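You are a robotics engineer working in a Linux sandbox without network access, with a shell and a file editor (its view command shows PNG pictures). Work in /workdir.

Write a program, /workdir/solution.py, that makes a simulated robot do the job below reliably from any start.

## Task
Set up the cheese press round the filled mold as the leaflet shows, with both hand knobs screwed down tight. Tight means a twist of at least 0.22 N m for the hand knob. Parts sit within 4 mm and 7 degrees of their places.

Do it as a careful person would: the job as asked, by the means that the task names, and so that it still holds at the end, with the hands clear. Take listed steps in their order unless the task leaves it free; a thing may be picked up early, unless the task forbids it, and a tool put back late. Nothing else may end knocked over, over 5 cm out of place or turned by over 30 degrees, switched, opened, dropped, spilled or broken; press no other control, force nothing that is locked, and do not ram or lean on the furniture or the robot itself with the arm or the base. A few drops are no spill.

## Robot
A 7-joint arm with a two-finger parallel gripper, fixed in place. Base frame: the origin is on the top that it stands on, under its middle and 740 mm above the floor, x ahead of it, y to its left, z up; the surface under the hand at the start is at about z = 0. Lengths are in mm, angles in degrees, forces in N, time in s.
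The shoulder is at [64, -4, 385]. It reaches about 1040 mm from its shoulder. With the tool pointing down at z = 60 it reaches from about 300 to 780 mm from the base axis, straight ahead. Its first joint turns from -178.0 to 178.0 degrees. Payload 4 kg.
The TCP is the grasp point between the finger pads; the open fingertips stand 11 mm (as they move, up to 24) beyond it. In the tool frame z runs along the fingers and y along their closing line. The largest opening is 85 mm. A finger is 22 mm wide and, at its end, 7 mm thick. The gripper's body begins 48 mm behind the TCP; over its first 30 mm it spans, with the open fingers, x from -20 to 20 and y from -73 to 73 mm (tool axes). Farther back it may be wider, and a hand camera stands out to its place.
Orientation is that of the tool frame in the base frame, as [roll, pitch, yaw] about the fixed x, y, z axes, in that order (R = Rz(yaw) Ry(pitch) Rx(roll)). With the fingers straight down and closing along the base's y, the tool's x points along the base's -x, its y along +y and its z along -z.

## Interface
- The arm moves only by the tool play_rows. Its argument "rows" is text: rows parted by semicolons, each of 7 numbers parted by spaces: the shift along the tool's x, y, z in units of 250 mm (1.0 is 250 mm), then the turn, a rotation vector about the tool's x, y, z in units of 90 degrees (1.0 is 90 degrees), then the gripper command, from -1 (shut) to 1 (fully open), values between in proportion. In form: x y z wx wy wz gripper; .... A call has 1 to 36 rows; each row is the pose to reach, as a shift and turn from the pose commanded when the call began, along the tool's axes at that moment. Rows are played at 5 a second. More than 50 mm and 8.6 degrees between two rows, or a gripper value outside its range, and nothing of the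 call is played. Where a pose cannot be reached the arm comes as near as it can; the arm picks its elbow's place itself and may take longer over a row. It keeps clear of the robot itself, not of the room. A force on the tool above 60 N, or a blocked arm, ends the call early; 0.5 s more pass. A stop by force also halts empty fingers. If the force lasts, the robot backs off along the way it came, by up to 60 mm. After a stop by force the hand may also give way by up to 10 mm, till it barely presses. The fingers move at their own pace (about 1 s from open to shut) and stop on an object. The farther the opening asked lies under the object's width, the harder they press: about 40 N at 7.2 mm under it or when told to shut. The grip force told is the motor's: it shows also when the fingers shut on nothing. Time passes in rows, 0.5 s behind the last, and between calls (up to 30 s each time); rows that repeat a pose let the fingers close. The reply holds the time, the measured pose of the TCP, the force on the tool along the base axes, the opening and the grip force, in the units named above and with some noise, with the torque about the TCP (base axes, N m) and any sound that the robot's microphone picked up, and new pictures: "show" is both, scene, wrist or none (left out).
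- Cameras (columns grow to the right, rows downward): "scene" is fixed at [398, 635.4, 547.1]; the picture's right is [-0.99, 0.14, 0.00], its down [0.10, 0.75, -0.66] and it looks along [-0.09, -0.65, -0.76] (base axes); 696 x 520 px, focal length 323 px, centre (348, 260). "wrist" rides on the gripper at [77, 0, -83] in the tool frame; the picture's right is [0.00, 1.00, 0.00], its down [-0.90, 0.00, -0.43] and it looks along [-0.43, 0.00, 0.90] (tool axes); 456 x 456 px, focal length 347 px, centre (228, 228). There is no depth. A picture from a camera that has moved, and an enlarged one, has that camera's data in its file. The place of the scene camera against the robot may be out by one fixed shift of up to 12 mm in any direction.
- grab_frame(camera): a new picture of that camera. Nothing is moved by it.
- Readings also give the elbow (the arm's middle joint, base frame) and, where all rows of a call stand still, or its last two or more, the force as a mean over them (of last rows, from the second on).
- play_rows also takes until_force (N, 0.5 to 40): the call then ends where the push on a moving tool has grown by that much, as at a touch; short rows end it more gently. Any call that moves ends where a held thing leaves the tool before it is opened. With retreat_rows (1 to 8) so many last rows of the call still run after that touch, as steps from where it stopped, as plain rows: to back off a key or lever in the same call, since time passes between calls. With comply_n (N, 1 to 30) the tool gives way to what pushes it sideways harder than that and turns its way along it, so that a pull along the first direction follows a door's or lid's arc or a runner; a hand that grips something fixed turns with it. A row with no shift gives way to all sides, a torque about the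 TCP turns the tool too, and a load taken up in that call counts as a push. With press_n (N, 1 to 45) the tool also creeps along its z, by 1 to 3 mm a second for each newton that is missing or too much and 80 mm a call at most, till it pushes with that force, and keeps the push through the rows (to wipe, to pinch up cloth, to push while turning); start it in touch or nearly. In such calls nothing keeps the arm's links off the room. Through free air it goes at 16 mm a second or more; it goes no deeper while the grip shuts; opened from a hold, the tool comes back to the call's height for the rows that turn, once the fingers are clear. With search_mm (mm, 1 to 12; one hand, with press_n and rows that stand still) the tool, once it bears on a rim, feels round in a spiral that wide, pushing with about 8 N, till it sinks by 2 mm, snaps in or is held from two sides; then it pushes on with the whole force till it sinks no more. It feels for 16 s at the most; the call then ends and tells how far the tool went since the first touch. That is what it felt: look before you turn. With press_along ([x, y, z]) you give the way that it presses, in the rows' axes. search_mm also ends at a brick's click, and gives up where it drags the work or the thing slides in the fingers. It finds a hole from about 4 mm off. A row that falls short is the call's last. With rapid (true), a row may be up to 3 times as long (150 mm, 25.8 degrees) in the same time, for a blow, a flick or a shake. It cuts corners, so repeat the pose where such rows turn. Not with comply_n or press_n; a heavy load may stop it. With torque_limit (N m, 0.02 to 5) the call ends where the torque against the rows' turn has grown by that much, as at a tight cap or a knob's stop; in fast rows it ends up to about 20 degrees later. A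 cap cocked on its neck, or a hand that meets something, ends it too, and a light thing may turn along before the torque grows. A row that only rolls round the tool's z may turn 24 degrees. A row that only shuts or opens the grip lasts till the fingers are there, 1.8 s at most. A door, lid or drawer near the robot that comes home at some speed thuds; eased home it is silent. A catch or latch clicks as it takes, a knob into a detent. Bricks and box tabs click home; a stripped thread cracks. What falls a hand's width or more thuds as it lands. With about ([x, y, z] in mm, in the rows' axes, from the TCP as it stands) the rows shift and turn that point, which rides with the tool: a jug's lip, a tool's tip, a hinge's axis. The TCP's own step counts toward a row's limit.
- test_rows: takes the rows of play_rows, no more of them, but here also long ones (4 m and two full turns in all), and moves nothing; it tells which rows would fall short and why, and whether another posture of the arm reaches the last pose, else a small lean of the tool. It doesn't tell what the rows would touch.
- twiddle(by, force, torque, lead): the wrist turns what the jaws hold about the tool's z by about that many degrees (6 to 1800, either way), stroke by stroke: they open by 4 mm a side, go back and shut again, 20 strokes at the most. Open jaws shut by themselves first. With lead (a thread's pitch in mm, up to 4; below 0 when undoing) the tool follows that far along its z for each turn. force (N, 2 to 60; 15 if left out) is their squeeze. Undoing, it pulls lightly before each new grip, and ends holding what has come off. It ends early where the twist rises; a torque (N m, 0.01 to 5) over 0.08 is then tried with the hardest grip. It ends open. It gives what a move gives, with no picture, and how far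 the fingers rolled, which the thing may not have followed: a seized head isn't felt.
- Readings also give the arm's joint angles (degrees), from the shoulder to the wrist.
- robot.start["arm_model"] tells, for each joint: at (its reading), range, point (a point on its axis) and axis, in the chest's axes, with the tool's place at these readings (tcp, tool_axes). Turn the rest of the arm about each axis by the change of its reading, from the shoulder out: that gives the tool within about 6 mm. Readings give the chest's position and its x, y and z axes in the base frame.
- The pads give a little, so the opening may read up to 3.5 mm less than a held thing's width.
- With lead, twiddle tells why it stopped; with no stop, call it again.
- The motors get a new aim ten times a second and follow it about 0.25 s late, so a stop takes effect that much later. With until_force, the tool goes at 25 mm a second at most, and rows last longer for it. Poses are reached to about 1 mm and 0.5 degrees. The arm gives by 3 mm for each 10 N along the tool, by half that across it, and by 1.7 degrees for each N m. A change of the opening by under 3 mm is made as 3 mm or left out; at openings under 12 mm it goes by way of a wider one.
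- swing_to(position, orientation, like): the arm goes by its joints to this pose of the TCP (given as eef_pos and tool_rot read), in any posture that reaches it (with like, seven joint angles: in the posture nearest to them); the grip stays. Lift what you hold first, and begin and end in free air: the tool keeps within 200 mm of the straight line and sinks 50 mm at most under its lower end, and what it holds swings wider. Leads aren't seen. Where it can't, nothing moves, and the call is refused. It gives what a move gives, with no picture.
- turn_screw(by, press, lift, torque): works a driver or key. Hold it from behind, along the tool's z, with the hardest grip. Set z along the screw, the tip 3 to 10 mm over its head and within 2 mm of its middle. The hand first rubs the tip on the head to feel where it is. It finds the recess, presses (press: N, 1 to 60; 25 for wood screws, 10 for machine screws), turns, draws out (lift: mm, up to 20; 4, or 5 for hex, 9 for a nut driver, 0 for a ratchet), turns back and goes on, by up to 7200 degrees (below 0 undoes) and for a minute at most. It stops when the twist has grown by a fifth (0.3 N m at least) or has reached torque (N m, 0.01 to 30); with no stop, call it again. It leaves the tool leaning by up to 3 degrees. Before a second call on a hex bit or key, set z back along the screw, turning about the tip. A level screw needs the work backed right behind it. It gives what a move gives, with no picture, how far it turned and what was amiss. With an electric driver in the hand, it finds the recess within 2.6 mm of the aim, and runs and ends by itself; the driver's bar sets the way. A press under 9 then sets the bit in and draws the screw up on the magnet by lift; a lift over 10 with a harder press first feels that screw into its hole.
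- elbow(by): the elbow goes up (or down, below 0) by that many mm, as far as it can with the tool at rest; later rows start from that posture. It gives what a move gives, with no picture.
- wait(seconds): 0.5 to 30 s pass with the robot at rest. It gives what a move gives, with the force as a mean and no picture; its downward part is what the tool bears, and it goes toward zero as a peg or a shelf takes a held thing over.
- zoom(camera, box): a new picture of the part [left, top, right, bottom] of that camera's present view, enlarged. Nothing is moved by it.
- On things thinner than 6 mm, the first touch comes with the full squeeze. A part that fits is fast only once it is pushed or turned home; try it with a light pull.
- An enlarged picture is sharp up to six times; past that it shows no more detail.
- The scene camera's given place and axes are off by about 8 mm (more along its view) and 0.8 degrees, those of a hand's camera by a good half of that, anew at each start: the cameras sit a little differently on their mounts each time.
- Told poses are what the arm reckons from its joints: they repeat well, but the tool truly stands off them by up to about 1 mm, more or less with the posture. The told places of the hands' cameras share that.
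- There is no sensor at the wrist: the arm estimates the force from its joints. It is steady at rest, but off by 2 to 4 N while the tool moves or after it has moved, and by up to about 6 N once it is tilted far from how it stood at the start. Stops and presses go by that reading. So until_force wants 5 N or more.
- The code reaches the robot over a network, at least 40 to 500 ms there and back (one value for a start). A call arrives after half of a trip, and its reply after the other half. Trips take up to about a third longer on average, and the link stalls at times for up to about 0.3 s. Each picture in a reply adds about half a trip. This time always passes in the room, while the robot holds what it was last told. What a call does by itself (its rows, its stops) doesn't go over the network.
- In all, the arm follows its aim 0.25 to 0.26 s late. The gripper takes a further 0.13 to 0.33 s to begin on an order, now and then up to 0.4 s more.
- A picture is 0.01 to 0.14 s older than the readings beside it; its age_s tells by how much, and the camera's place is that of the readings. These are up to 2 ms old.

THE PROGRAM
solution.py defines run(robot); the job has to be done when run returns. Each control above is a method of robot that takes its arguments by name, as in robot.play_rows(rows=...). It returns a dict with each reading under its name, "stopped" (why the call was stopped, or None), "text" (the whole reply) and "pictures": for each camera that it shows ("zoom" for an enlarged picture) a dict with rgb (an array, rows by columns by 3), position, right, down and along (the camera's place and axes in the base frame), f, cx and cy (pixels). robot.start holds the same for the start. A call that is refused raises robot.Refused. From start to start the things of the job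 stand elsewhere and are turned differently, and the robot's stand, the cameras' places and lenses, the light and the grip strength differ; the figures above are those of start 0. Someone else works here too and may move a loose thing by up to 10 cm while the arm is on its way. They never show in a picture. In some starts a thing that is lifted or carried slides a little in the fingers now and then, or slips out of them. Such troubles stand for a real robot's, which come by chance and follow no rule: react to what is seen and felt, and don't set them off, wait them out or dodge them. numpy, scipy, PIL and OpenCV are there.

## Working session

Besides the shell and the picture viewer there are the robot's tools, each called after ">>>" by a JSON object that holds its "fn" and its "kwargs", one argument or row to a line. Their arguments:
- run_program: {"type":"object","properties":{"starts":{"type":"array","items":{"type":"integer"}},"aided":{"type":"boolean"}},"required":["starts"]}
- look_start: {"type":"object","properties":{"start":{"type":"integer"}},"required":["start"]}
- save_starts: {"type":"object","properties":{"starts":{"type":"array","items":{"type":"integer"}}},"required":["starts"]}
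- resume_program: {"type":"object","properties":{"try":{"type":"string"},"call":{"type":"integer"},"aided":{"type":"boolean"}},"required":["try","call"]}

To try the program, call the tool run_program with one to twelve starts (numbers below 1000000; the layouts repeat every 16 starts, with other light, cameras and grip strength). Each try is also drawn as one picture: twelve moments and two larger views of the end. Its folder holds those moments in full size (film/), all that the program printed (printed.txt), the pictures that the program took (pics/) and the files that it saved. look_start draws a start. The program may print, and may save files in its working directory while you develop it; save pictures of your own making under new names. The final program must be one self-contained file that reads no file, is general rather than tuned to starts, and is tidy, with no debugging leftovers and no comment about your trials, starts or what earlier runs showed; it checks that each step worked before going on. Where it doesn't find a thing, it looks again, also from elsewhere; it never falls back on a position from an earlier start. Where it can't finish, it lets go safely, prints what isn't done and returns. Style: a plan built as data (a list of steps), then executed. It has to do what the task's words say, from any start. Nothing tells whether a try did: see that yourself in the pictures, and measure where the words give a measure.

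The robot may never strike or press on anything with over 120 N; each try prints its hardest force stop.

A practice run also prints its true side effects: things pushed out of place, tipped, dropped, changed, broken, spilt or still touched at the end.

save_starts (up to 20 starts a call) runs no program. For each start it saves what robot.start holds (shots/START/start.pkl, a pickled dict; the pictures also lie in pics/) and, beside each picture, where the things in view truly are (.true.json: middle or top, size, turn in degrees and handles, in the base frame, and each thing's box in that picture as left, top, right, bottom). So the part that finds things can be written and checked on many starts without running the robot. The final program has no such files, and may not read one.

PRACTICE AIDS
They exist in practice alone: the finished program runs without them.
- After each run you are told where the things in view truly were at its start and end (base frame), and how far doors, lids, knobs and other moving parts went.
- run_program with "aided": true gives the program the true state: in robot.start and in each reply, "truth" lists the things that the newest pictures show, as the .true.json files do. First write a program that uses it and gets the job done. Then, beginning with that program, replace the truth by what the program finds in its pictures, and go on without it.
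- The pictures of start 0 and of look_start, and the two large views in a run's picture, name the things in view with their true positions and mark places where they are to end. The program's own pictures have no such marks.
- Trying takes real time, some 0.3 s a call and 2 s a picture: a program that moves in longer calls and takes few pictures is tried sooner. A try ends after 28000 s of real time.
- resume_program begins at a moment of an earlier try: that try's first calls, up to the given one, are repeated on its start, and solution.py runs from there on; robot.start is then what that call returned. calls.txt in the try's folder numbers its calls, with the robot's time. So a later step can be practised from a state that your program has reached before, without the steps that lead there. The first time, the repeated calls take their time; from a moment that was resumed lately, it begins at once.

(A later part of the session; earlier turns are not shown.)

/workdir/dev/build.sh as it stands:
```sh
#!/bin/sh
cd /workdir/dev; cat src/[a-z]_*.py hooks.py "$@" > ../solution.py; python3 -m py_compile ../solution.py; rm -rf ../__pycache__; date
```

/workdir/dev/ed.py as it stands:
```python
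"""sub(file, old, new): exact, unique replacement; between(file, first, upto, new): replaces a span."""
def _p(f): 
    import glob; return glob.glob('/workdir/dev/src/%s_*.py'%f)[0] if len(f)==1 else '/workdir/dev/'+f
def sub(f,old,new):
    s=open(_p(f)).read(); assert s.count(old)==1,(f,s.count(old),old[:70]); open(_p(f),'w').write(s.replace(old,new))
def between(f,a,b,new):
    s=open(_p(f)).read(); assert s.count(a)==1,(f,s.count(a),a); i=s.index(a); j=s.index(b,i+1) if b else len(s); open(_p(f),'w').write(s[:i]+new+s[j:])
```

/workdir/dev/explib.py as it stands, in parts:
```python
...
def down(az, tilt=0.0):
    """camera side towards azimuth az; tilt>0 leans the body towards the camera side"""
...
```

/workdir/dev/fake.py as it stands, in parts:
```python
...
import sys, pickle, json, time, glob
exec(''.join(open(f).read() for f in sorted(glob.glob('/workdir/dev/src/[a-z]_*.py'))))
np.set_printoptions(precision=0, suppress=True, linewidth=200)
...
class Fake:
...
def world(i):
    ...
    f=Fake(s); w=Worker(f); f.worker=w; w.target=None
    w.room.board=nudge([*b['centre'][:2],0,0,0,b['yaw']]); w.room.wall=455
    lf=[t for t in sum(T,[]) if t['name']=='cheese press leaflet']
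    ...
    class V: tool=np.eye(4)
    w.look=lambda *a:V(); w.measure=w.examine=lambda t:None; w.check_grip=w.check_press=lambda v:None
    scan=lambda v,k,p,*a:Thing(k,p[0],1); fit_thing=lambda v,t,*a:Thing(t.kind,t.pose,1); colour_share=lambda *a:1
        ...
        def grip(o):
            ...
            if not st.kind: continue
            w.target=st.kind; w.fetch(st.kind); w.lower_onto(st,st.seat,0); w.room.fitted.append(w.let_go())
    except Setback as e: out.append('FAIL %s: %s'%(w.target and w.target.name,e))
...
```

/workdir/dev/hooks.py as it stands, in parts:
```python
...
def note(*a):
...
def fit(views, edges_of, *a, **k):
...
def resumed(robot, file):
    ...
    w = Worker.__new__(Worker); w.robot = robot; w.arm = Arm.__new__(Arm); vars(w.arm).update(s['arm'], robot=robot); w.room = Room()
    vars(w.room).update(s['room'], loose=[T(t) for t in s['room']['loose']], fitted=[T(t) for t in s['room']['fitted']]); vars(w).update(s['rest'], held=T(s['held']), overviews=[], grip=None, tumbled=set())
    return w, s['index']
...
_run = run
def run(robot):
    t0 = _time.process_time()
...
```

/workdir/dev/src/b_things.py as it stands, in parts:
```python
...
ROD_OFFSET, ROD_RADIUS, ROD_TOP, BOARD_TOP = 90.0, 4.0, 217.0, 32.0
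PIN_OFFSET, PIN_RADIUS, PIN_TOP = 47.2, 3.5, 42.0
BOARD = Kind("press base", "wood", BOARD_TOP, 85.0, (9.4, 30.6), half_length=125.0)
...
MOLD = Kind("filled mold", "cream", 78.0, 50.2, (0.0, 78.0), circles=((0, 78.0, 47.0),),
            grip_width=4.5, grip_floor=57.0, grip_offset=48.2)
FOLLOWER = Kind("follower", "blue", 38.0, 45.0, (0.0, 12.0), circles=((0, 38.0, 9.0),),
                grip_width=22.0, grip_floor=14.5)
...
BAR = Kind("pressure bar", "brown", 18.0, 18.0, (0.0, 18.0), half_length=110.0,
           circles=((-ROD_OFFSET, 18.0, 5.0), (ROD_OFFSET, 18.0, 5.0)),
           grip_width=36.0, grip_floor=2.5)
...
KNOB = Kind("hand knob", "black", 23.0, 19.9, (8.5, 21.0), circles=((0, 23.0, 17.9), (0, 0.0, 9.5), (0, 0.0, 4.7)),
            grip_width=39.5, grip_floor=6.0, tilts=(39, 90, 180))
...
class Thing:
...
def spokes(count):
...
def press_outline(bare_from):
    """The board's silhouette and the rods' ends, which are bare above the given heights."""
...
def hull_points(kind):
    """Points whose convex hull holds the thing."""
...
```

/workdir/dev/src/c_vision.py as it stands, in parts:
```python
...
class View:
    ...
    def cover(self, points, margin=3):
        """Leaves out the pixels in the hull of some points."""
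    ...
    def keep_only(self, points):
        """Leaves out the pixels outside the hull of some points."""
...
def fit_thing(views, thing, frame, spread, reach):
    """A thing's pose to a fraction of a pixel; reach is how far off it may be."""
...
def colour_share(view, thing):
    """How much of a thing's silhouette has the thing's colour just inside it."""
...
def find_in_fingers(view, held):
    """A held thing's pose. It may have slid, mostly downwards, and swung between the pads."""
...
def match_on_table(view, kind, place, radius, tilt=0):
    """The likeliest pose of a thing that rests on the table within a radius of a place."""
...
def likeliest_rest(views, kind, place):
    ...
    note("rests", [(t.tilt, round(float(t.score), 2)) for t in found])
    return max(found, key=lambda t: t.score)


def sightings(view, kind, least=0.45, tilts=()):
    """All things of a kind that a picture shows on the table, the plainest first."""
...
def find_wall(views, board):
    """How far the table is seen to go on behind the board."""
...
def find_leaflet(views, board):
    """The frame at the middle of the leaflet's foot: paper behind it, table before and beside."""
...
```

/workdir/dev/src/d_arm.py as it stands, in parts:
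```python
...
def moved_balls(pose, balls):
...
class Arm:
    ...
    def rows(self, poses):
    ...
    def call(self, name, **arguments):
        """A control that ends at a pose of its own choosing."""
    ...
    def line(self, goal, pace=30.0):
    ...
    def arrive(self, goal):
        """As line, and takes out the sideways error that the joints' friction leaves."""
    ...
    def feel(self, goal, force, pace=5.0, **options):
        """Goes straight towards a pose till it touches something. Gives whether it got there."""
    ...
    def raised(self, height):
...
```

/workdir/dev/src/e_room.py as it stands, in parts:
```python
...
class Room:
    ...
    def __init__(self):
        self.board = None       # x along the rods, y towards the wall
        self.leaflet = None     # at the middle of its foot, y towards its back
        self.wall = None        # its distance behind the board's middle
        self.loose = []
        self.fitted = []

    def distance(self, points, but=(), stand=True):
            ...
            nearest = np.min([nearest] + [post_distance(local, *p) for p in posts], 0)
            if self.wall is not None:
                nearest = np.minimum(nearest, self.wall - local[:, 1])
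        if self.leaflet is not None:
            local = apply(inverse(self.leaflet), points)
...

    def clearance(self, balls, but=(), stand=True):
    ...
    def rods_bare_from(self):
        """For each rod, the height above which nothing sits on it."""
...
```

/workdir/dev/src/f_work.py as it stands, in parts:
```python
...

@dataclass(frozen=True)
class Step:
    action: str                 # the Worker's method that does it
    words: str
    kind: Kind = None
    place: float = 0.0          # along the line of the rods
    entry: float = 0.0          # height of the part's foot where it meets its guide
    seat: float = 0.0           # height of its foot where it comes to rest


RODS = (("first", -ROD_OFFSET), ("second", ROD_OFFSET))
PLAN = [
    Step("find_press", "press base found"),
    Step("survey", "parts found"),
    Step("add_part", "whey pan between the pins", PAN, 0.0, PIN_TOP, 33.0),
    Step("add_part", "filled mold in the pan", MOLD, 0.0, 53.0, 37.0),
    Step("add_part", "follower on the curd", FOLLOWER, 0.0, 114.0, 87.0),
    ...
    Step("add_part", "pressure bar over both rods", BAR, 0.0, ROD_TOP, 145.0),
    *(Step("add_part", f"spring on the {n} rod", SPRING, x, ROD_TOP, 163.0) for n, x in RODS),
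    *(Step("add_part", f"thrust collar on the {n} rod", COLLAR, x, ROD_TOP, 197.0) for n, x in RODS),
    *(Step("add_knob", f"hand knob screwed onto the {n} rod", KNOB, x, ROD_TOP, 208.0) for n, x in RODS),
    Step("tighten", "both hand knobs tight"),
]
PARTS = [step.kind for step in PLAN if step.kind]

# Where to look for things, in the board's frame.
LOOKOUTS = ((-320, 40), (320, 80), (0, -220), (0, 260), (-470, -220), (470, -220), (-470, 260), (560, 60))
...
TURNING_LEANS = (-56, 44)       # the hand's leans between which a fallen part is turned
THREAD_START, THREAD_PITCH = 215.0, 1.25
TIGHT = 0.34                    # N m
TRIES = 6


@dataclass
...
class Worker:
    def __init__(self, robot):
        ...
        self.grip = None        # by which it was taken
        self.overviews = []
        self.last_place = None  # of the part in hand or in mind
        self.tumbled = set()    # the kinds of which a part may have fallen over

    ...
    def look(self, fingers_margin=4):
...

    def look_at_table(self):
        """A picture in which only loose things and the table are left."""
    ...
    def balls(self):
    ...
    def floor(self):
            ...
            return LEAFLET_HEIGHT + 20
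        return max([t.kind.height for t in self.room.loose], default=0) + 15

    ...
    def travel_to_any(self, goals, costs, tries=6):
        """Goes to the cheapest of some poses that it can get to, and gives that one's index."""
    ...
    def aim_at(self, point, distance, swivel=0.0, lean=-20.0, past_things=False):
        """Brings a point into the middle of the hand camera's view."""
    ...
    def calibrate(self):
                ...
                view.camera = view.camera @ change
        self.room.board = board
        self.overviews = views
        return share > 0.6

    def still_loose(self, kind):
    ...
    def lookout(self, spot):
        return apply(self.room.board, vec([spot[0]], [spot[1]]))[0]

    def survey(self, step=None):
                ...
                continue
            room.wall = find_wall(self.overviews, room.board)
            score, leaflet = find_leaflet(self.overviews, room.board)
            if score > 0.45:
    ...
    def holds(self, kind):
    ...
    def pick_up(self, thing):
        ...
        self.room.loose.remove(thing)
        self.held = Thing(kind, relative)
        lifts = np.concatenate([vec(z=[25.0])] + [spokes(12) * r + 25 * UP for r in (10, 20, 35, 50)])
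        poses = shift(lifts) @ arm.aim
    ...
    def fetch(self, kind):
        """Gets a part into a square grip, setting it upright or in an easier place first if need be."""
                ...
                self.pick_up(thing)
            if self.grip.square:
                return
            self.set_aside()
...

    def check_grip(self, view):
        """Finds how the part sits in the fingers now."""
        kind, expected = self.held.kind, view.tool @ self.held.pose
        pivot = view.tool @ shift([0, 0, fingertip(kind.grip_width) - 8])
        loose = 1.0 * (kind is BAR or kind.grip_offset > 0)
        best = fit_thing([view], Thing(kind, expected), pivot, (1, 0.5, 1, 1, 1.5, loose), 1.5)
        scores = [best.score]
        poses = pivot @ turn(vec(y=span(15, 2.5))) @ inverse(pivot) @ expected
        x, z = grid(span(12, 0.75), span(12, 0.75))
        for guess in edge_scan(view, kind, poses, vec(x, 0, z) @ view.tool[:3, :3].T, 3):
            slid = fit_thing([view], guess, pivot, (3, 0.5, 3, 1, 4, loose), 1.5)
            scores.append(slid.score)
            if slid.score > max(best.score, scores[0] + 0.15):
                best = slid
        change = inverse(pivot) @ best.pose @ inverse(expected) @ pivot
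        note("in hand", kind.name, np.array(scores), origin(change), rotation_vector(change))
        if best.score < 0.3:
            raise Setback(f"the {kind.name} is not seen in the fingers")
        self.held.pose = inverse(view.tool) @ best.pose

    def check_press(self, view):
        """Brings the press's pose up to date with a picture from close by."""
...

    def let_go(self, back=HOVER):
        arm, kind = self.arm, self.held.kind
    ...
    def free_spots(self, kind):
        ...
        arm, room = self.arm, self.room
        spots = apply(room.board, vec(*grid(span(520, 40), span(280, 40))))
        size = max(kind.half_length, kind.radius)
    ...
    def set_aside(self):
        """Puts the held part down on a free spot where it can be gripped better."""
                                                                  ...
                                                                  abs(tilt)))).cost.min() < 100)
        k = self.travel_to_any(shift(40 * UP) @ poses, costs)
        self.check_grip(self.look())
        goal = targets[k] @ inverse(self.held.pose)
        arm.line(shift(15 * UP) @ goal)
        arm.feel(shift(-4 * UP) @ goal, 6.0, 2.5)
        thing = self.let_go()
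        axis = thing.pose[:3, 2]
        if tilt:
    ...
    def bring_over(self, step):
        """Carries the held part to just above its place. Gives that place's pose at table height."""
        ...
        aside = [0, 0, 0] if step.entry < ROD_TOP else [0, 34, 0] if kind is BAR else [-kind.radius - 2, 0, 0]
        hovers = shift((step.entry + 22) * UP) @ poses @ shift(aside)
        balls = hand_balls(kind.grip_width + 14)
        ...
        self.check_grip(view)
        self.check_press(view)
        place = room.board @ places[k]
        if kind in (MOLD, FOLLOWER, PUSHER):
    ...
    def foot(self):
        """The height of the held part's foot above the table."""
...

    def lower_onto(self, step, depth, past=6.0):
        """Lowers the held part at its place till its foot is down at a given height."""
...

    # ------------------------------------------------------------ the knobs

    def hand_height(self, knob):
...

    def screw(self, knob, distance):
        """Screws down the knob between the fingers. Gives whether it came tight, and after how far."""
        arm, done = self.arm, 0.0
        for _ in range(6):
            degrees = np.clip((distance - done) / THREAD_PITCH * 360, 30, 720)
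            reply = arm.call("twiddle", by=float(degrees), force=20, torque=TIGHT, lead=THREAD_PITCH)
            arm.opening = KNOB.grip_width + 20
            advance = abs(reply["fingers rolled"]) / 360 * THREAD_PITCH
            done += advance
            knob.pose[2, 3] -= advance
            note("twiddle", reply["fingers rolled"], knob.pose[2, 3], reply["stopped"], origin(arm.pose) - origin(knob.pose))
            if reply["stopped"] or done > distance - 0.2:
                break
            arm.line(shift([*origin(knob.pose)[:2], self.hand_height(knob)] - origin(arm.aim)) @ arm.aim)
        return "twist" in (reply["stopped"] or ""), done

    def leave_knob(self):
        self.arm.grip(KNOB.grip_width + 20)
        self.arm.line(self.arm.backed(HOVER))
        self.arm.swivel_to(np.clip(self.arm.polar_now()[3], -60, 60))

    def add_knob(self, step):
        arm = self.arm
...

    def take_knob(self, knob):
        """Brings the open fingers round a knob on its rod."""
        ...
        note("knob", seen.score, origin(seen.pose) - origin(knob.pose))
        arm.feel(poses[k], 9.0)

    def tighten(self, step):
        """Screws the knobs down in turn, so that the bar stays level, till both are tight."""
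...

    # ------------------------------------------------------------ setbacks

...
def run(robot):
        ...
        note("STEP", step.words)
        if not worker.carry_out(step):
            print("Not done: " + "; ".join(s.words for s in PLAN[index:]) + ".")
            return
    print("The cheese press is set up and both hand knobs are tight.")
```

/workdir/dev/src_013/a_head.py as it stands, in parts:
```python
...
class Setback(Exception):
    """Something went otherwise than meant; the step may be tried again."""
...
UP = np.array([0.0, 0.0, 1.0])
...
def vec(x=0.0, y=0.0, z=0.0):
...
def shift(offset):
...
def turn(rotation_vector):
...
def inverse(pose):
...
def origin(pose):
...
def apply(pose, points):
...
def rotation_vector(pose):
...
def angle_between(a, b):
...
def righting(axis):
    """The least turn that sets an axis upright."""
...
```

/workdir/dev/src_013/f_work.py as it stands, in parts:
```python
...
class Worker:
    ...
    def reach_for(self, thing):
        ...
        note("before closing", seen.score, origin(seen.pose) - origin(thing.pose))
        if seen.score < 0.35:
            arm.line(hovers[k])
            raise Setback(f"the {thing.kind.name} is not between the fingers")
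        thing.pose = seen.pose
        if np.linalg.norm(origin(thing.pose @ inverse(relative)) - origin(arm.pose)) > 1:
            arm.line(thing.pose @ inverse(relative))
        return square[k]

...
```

```bash
cd /workdir/dev && cp -r src src_014 && cat > /tmp/e1.py <<'EOF'
import sys; sys.path.insert(0,'/workdir/dev')
from ed import *
# plan data
between('f','@dataclass(frozen=True)\nclass Step:','RODS = ', '''@dataclass(frozen=True)
class Step:
    action: str                 # the Worker's method that does it
    words: str
    kind: Kind = None
    place: float = 0.0          # along the line of the rods
    entry: float = 0.0          # height of the part's foot where it meets its guide
    seat: float = 0.0           # height of its foot where it comes to rest
    past: float = 6.0           # how far below that height the seat is felt for
    slack: float = 2.5          # how far above it the foot may seem to stay


''')
sub('f','PAN, 0.0, PIN_TOP, 33.0),','PAN, 0.0, PIN_TOP, 33.0, past=10.0, slack=12.0),')
sub('f','SPRING, x, ROD_TOP, 163.0)','SPRING, x, ROD_TOP, 163.0, past=-1.0)')
sub('f','COLLAR, x, ROD_TOP, 197.0)','COLLAR, x, ROD_TOP, 197.0, past=-1.0)')
sub('f','KNOB, x, ROD_TOP, 208.0)','KNOB, x, ROD_TOP, THREAD_START)')
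sub('f','''RODS = (("first", -ROD_OFFSET), ("second", ROD_OFFSET))
''','''RODS = (("first", -ROD_OFFSET), ("second", ROD_OFFSET))
THREAD_START, THREAD_END, THREAD_PITCH = 215.0, 208.0, 1.25     # the heights are of a knob's foot
''')
sub('f','''THREAD_START, THREAD_PITCH = 215.0, 1.25
TIGHT = 0.34                    # N m
TRIES = 6
''','''TIGHT = 0.34                    # N m
TOLERANCE = 3.6                 # of a fitted part's place
TRIES = 10
''')
sub('f','''    Step("tighten", "both hand knobs tight"),
''','''    Step("tighten", "both hand knobs tight"),
    Step("stand_clear", "hand clear of the press"),
''')
sub('f','''# Where to look for things, in the board's frame.''','''# Where to look for things, in the table's frame.''')
sub('f','''        self.overviews = []
        self.last_place''','''        self.misfits = 0        # the failed tries with that grip
        self.retakes = 0        # how often the part of the present step was taken out again
        self.overviews = []
        self.last_place''')
sub('f','default=0) + 15','default=0) + 25')
# table frame
sub('e','''        self.leaflet = None     # at the middle of its foot, y towards its back
        self.wall = None        # its distance behind the board's middle
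''','''        self.table = None       # the board's pose at the start
        self.leaflet = None     # at the middle of its foot, y towards its back
        self.wall = None        # its y in the table's frame
''')
sub('e','''            if self.wall is not None:
                nearest = np.minimum(nearest, self.wall - local[:, 1])
''','''        if self.wall is not None:
            nearest = np.minimum(nearest, self.wall - apply(inverse(self.table), points)[:, 1])
''')
sub('f','''        self.room.board = board
        self.overviews = views
        return share > 0.6
''','''        self.room.board = self.room.table = board
        self.overviews = views
        return share > 0.6

    def follow_press(self):
        """Finds the press anew after it has been shifted, and with it all that is fitted to it."""
        room, views = self.room, []
        for swivel in (-60, 60):
            self.aim_at(origin(room.board) + [0, 0, 60], 450.0, swivel, -15)
            views.append(self.look_past_hand())
        found = max((match_on_table(view, BOARD, origin(room.board), 120) for view in views), key=lambda t: t.score)
        board = found.pose @ turn([0, 0, 180 * (found.pose[:3, 0] @ room.board[:3, 0] < 0)])
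        board[2, 3] = room.board[2, 3]
        for bare, reaches in (({}, (8, 5, 3)), (room.rods_bare_from(), (4, 3, 2))):
            board, _, share = fit(views, press_outline(bare), board, board, (4, 4, 0.1, 0, 0, 2), reaches)
        note("followed press", found.score, share, origin(inverse(room.board) @ board), rotation_vector(inverse(room.board) @ board))
        if share > 0.4:
            for thing in room.fitted:
                thing.pose = board @ inverse(room.board) @ thing.pose
            room.board = board
''')
sub('f','return apply(self.room.board, vec([spot[0]], [spot[1]]))[0]','return apply(self.room.table, vec([spot[0]], [spot[1]]))[0]')
sub('f','''            room.wall = find_wall(self.overviews, room.board)
            score, leaflet = find_leaflet(self.overviews, room.board)''','''            room.wall = find_wall(self.overviews, room.table)
            score, leaflet = find_leaflet(self.overviews, room.table)''')
sub('f','spots = apply(room.board, vec(*grid(span(520, 40), span(280, 40))))','spots = apply(room.table, vec(*grid(span(520, 40), span(280, 40))))')
sub('f','''    def look_at_table(self):''','''    def look_past_hand(self):
        """A picture without the hand and what it holds."""
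        view = self.look()
        if self.held:
            view.cover(apply(view.tool @ self.held.pose, hull_points(self.held.kind)))
        return view

    def look_at_table(self):''')
sub('f','''        self.held = Thing(kind, relative)
''','''        self.held, self.misfits = Thing(kind, relative), 0
''')
sub('f','''            if self.grip.square:
                return''','''            if self.grip.square and self.misfits < 2:
                return''')
between('f','    def check_grip(self, view):','    def let_go(', '''    def check_grip(self, view):
        """Finds how the part sits in the fingers now."""
        kind = self.held.kind
        seen = find_in_fingers(view, self.held)
        note("in hand", kind.name, seen.score, origin(inverse(view.tool) @ seen.pose) - origin(self.held.pose), rotation_vector(inverse(view.tool) @ seen.pose @ inverse(self.held.pose)))
        if seen.score < 0.3 or not self.holds(kind):
            raise Setback(f"the {kind.name} is not seen in the fingers")
        self.held.pose = inverse(view.tool) @ seen.pose
        view.cover(apply(seen.pose, hull_points(kind)))

    def check_press(self, view):
        """Brings the press's pose up to date with a picture from close by. Gives whether it is there."""
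        board = self.room.board
        pose, _, share = fit([view], press_outline(self.room.rods_bare_from()), board, board,
                             (0.5, 0.5, 0.1, 0, 0, 0.1), (4, 3, 2))
        note("press", share, origin(inverse(board) @ pose), rotation_vector(inverse(board) @ pose))
        if share > 0.35:
            self.room.board = pose
        return share > 0.35

''')
sub('f','''        k = self.travel_to_any(shift(40 * UP) @ poses, costs)
        self.check_grip(self.look())
        goal = targets[k] @ inverse(self.held.pose)
        arm.line(shift(15 * UP) @ goal)
        arm.feel(shift(-4 * UP) @ goal, 6.0, 2.5)
''','''        k = self.travel_to_any(shift(40 * UP) @ poses, costs)
        if self.misfits < 3:
            self.check_grip(self.look())
        goal = targets[k] @ inverse(self.held.pose)
        arm.line(shift(30 * UP) @ goal)
        arm.feel(shift(-6 * UP) @ goal, 7.0, 2.5)
''')
sub('f','hovers = shift((step.entry + 22) * UP) @ poses @ shift(aside)','hovers = shift((step.entry + 30) * UP) @ poses @ shift(aside)')
sub('f','''        self.check_press(view)
        place = room.board @ places[k]''','''        if not self.check_press(view):
            self.follow_press()
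            raise Setback("the press is not where it was")
        place = room.board @ places[k]''')
between('f','    def lower_onto(','    # ------------------------------------------------------------ the knobs','''    def lower_onto(self, step, place):
        """Lowers the held part at its place, feeling round where it catches. Gives whether it got down."""
        arm = self.arm
        tool = place @ inverse(self.held.pose)
        arm.line(shift((step.entry + 14) * UP) @ tool)
        arm.arrive(shift((step.entry + 4) * UP) @ tool)
        note("lined up", origin(arm.pose) - origin(tool) - (step.entry + 4) * UP, arm.force)
        for _ in range(3):
            arm.feel(arm.raised(step.seat - step.past - self.foot()), 7.0, 3.0)
            caught = self.foot()
            note("lowered", caught, (origin(arm.pose) - origin(tool))[:2], arm.force)
            if caught < step.seat + 2.5 or not self.holds(step.kind):
                break
            arm.call("play_rows", rows=arm.rows([arm.aim] * 2), press_n=9, search_mm=4)
            note("searched", self.foot(), (origin(arm.pose) - origin(tool))[:2])
            if not step.seat + 2.5 < self.foot() < caught - 3:
                break
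            arm.line(arm.raised(4))
        return self.foot() < step.seat + step.slack and self.holds(step.kind)

    def lift_off(self, step):
        """Draws the held part up out of the press, gently. Gives whether it came free."""
        arm = self.arm
        arm.line(arm.raised(4))
        arm.feel(arm.raised(step.entry + 20 - self.foot()), 9.0, 3.0)
        note("lifted off", self.foot(), arm.force)
        if self.foot() < step.entry + 5:
            arm.line(arm.raised(-3))
        return self.foot() > step.entry + 2

    def inspect(self, step, thing):
        """Looks at a part that was just let go. Gives it as seen, and whether it sits at its place."""
        room, kind = self.room, step.kind
        view = self.look()
        self.check_press(view)
        if kind is FOLLOWER:
            view.keep_only(apply(room.fitted[-1].pose, spokes(32) * 45.5 + MOLD.height * UP))
        seen = fit_thing([view], thing, thing.pose, (1, 1, 0.3, 0.3, 0.3, 1.0 * (kind is BAR)), 2.0)
        error = origin(inverse(room.board) @ seen.pose) - [step.place, 0, step.seat]
        note("placed", seen.score, colour_share(view, seen), error, origin(seen.pose) - origin(thing.pose), angle_between(seen.pose[:3, 2], UP))
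        return seen, seen.score > 0.35 and colour_share(view, seen) > 0.4 and np.linalg.norm(error) < TOLERANCE

    def add_part(self, step):
        arm, kind = self.arm, step.kind
        self.fetch(kind)
        seated = self.lower_onto(step, self.bring_over(step))
        if not seated and self.holds(kind) and self.lift_off(step):
            raise Setback(f"the {kind.name} did not go down to its place")
        held, tool = self.held, arm.pose
        thing = self.let_go()
        thing.pose = shift([*origin(thing.pose)[:2], self.room.board[2, 3] + step.seat]) @ turn(vec(z=thing.heading))
        seen, in_place = self.inspect(step, thing)
        if in_place or seated and self.retakes == 2:
            self.room.fitted.append(seen)
            return
        self.retakes += 1
        arm.feel(tool, 9.0)
        arm.grip(0)
        self.held = held
        self.lift_off(step)
        raise Setback(f"the {kind.name} does not sit at its place")

''')
between('f','    def screw(self','    def leave_knob','''    def screw(self, knob, distance):
        """Screws down the knob between the open fingers. Gives whether it came tight, and after how far."""
        arm, done = self.arm, 0.0
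        for _ in range(6):
            upright = righting(-arm.aim[:3, 2]) @ arm.aim
            goal = shift([*origin(knob.pose)[:2], self.hand_height(knob)] - origin(upright)) @ upright
            if np.linalg.norm(origin(goal) - origin(arm.pose)) > 0.8:
                arm.line(goal)
            degrees = np.clip((distance - done) / THREAD_PITCH * 360, 30, 720)
            reply = arm.call("twiddle", by=float(degrees), force=20, torque=TIGHT, lead=THREAD_PITCH)
            advance = abs(reply["fingers rolled"]) / 360 * THREAD_PITCH
            done += advance
            knob.pose[2, 3] -= advance
            note("twiddle", reply["fingers rolled"], knob.pose[2, 3], reply["stopped"], origin(arm.pose) - origin(knob.pose))
            if reply["stopped"] or done > distance - 0.2:
                break
        return "twist" in (reply["stopped"] or ""), done

''')
between('f','    def add_knob(','    def take_knob','''    def start_thread(self):
        """Turns the held knob on its rod under a light push. Gives the angle, or 0 if a pull lifts it off."""
        arm = self.arm
        axis = shift(origin(arm.pose @ self.held.pose))
        rolls = np.linspace(0, min(arm.joints[6] + 165, 240), 33)[1:]
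        arm.call("play_rows", rows=arm.rows(axis @ turn(vec(z=-rolls)) @ inverse(axis) @ arm.aim), press_n=6)
        before = self.foot()
        note("started", rolls[-1], before, arm.force, arm.joints)
        arm.feel(arm.raised(6), 8.0, 1.5)
        note("pulled", self.foot(), arm.force)
        return rolls[-1] * (self.foot() < before + 1.2)

    def add_knob(self, step):
        arm = self.arm
        self.fetch(KNOB)
        seated = self.lower_onto(step, self.bring_over(step))
        if not self.holds(KNOB):
            raise Setback("the hand knob has left the fingers")
        turned = self.start_thread() if seated else 0.0
        if not turned and self.lift_off(step):
            raise Setback("the hand knob did not take the thread")
        knob = Thing(KNOB, self.room.board @ shift([step.place, 0, THREAD_START - turned / 360 * THREAD_PITCH]))
        self.held = None
        self.room.fitted.append(knob)
        arm.grip(KNOB.grip_width + 20)
        self.screw(knob, knob.pose[2, 3] - THREAD_END - 1.0)
        self.leave_knob()

''')
sub('f','''        arm.feel(poses[k], 9.0)

''','''        if seen.score < 0.35:
            self.follow_press()
            raise Setback("the hand knob is not where it was")
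        if not arm.feel(poses[k], 9.0):
            raise Setback("the fingers did not get round the hand knob")

''')
between('f','    # ------------------------------------------------------------ setbacks','def run(robot)','''    def stand_clear(self, step=None):
        """Puts down whatever is in the hand, and brings the hand up."""
        arm = self.arm
        if self.held:
            try:
                self.grip.next_tilt, self.misfits = 0, TRIES
                self.set_aside()
            except Setback:
                for _ in range(3):
                    if not arm.feel(arm.raised(-170), 7.0):
                        break
                self.let_go()
        arm.feel(arm.raised(60), 12.0)

    # ------------------------------------------------------------ setbacks

    def recover(self):
        """Takes stock of the hand after a setback and brings it up clear."""
        arm = self.arm
        arm.call("wait", seconds=1.0)
        self.misfits += 1
        if self.held and not self.holds(self.held.kind):
            self.last_place = origin(arm.pose @ self.held.pose)
            self.tumbled.add(self.held.kind)
            note("LOST", self.held.kind.name, origin(arm.pose @ self.held.pose))
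            arm.grip(self.held.kind.grip_width + 14)
            self.held = None
        for _ in range(4):
            if self.room.clearance(moved_balls(arm.pose, self.balls())) > 10 or not arm.feel(arm.raised(30), 10.0):
                break

    def carry_out(self, step):
        """Does a step, with fresh tries after setbacks. Gives whether it is done."""
        fitted, self.retakes = len(self.room.fitted), 0
        for _ in range(TRIES):
            try:
                if len(self.room.fitted) == fitted:
                    getattr(self, step.action)(step)
                return True
            except (Setback, self.robot.Refused):
                self.recover()
        return False


''')
sub('f','''        if not worker.carry_out(step):
''','''        if not worker.carry_out(step):
            worker.carry_out(PLAN[-1])
''')
sub('f','for s in PLAN[index:])','for s in PLAN[index:-1] or PLAN[-1:])')
sub('c','    return max(found, key=lambda t: t.score)\n\n\ndef sightings','    return max(found, key=lambda t: t.score + 0.03 * (t.tilt == 0) - 0.05 * (t.tilt % 90 > 0))\n\n\ndef sightings')
sub('fake.py','w.room.wall=455','w.room.wall=455; w.room.table=w.room.board')
sub('fake.py','w.check_grip=w.check_press=lambda v:None','w.check_grip=w.check_press=lambda v:True')
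sub('fake.py','w.lower_onto(st,st.seat,0);','import dataclasses; w.lower_onto(dataclasses.replace(st,past=0),w.bring_over(st));')
sub('hooks.py',"held=T(s['held']), overviews=[]","held=T(s['held']), overviews=[]")
EOF
python3 /tmp/e1.py && sh build.sh && export OMP_NUM_THREADS=1 && nproc && (for i in 0 1 2 3 4 5 6 7 8 9 10 11 12 13 14 15; do echo $i; done | xargs -P 4 -n 1 python3 fake.py | cut -c1-200)
```

```text
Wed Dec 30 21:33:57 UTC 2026
1
0 t334 cpu9 ['t0>0 re bar r731 lean4 sw-20 d712']
3 t334 cpu10 []
1 t343 cpu11 ['t0>0  block r243 lean4 sw-3 d267', 't0>0 d knob r776 lean12 sw0 d714']
2 t361 cpu11 ['t0>0  block r205 lean12 sw2 d272', 't0>0 spring r148 lean24 sw-40 d265']
5 t314 cpu11 []
4 t359 cpu12 ['t0>0 re bar r730 lean4 sw66 d723', 't0>0 spring r869 lean32 sw-3 d710']
7 t315 cpu12 []
6 t380 cpu13 ['t0>0 d mold r803 lean16 sw22 d725', 't0>0  block r161 lean20 sw1 d272', 't0>0 d knob r733 lean4 sw-4 d713']
8 t336 cpu11 ['t0>0 spring r231 lean8 sw-0 d277']
9 t338 cpu11 ['t0>0  block r163 lean20 sw3 d274']
10 t311 cpu11 []
11 t385 cpu13 ['t0>0 llower r248 lean4 sw0 d272', 't0>0 collar r251 lean4 sw-1 d277', 't0>0 d knob r901 lean40 sw-1 d712', 't0>0 d knob r864 lean28 sw-3 d723']
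12 t320 cpu10 []
14 t373 cpu11 ['t0>0 spring r608 lean20 sw-29 d704', 't0>0 spring r820 lean20 sw3 d716', 't0>0 d knob r242 lean20 sw-10 d352']
13 t392 cpu12 ['t0>0  block r116 lean28 sw2 d270', 't0>0 spring r230 lean8 sw-19 d274', 't0>0 collar r250 lean4 sw4 d276', 't0>0 d knob r950 lean52 sw-5 d727']
15 t333 cpu9 ['t0>0  block r116 lean28 sw-1 d270']
```

```bash
cd /workdir/dev && sh build.sh && grep -n "def " src/f_work.py | wc -l && sed -n '/def lower_onto/,/def hand_height/p' src/f_work.py && sed -n '/def stand_clear/,$p' src/f_work.py
```

```text
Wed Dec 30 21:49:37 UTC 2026
57
    def lower_onto(self, step, place):
        """Lowers the held part at its place, feeling round where it catches. Gives whether it got down."""
        arm = self.arm
        tool = place @ inverse(self.held.pose)
        arm.line(shift((step.entry + 14) * UP) @ tool)
        arm.arrive(shift((step.entry + 4) * UP) @ tool)
        note("lined up", origin(arm.pose) - origin(tool) - (step.entry + 4) * UP, arm.force)
        for _ in range(3):
            arm.feel(arm.raised(step.seat - step.past - self.foot()), 7.0, 3.0)
            caught = self.foot()
            note("lowered", caught, (origin(arm.pose) - origin(tool))[:2], arm.force)
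            if caught < step.seat + 2.5 or not self.holds(step.kind):
                break
            arm.call("play_rows", rows=arm.rows([arm.aim] * 2), press_n=9, search_mm=4)
            note("searched", self.foot(), (origin(arm.pose) - origin(tool))[:2])
            if not step.seat + 2.5 < self.foot() < caught - 3:
                break
            arm.line(arm.raised(4))
        return self.foot() < step.seat + step.slack and self.holds(step.kind)

    def lift_off(self, step):
        """Draws the held part up out of the press, gently. Gives whether it came free."""
        arm = self.arm
        arm.line(arm.raised(4))
        arm.feel(arm.raised(step.entry + 20 - self.foot()), 9.0, 3.0)
        note("lifted off", self.foot(), arm.force)
        if self.foot() < step.entry + 5:
            arm.line(arm.raised(-3))
        return self.foot() > step.entry + 2

    def inspect(self, step, thing):
        """Looks at a part that was just let go. Gives it as seen, and whether it sits at its place."""
        room, kind = self.room, step.kind
        view = self.look()
        self.check_press(view)
        if kind is FOLLOWER:
            view.keep_only(apply(room.fitted[-1].pose, spokes(32) * 45.5 + MOLD.height * UP))
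        seen = fit_thing([view], thing, thing.pose, (1, 1, 0.3, 0.3, 0.3, 1.0 * (kind is BAR)), 2.0)
        error = origin(inverse(room.board) @ seen.pose) - [step.place, 0, step.seat]
        note("placed", seen.score, colour_share(view, seen), error, origin(seen.pose) - origin(thing.pose), angle_between(seen.pose[:3, 2], UP))
        return seen, seen.score > 0.35 and colour_share(view, seen) > 0.4 and np.linalg.norm(error) < TOLERANCE

    def add_part(self, step):
        arm, kind = self.arm, step.kind
        self.fetch(kind)
        seated = self.lower_onto(step, self.bring_over(step))
        if not seated and self.holds(kind) and self.lift_off(step):
            raise Setback(f"the {kind.name} did not go down to its place")
        held, tool = self.held, arm.pose
        thing = self.let_go()
        thing.pose = shift([*origin(thing.pose)[:2], self.room.board[2, 3] + step.seat]) @ turn(vec(z=thing.heading))
        seen, in_place = self.inspect(step, thing)
        if in_place or seated and self.retakes == 2:
            self.room.fitted.append(seen)
            return
        self.retakes += 1
        arm.feel(tool, 9.0)
        arm.grip(0)
        self.held = held
        self.lift_off(step)
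        raise Setback(f"the {kind.name} does not sit at its place")

    # ------------------------------------------------------------ the knobs

    def hand_height(self, knob):
    def stand_clear(self, step=None):
        """Puts down whatever is in the hand, and brings the hand up."""
        arm = self.arm
        if self.held:
            try:
                self.grip.next_tilt, self.misfits = 0, TRIES
                self.set_aside()
            except Setback:
                for _ in range(3):
                    if not arm.feel(arm.raised(-170), 7.0):
                        break
                self.let_go()
        arm.feel(arm.raised(60), 12.0)

    # ------------------------------------------------------------ setbacks

    def recover(self):
        """Takes stock of the hand after a setback and brings it up clear."""
        arm = self.arm
        arm.call("wait", seconds=1.0)
        self.misfits += 1
        if self.held and not self.holds(self.held.kind):
            self.last_place = origin(arm.pose @ self.held.pose)
            self.tumbled.add(self.held.kind)
            note("LOST", self.held.kind.name, origin(arm.pose @ self.held.pose))
            arm.grip(self.held.kind.grip_width + 14)
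            self.held = None
        for _ in range(4):
            if self.room.clearance(moved_balls(arm.pose, self.balls())) > 10 or not arm.feel(arm.raised(30), 10.0):
                break

    def carry_out(self, step):
        """Does a step, with fresh tries after setbacks. Gives whether it is done."""
        fitted, self.retakes = len(self.room.fitted), 0
        for _ in range(TRIES):
            try:
                if len(self.room.fitted) == fitted:
                    getattr(self, step.action)(step)
                return True
            except (Setback, self.robot.Refused):
                self.recover()
        return False


def run(robot):
    worker = Worker(robot)
    for index, step in enumerate(PLAN):
        note("STEP", step.words)
        if not worker.carry_out(step):
            worker.carry_out(PLAN[-1])
            print("Not done: " + "; ".join(s.words for s in PLAN[index:-1] or PLAN[-1:]) + ".")
            return
    print("The cheese press is set up and both hand knobs are tight.")
```

```bash
cd /workdir/dev && python3 - <<'EOF'
from ed import *
sub('f','turned = self.start_thread() if seated else 0.0','turned = self.start_thread() if seated and self.foot() > step.seat - 4.5 else 0.0')
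EOF
sh build.sh; cat ev.sh
```

```text
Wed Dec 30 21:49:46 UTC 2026
#!/bin/sh
# unusual events of the given run folders
for d in "$@"; do echo "== $d $(tail -1 $d/notes.log | cut -c1-30)"; grep -E "SETBACK|LOST|REFUSED|CRASH|   !|searched|gripped.*False" $d/notes.log | grep -v "it sank and bears" | cut -c1-${W:-190} | head -${H:-14}; done
```

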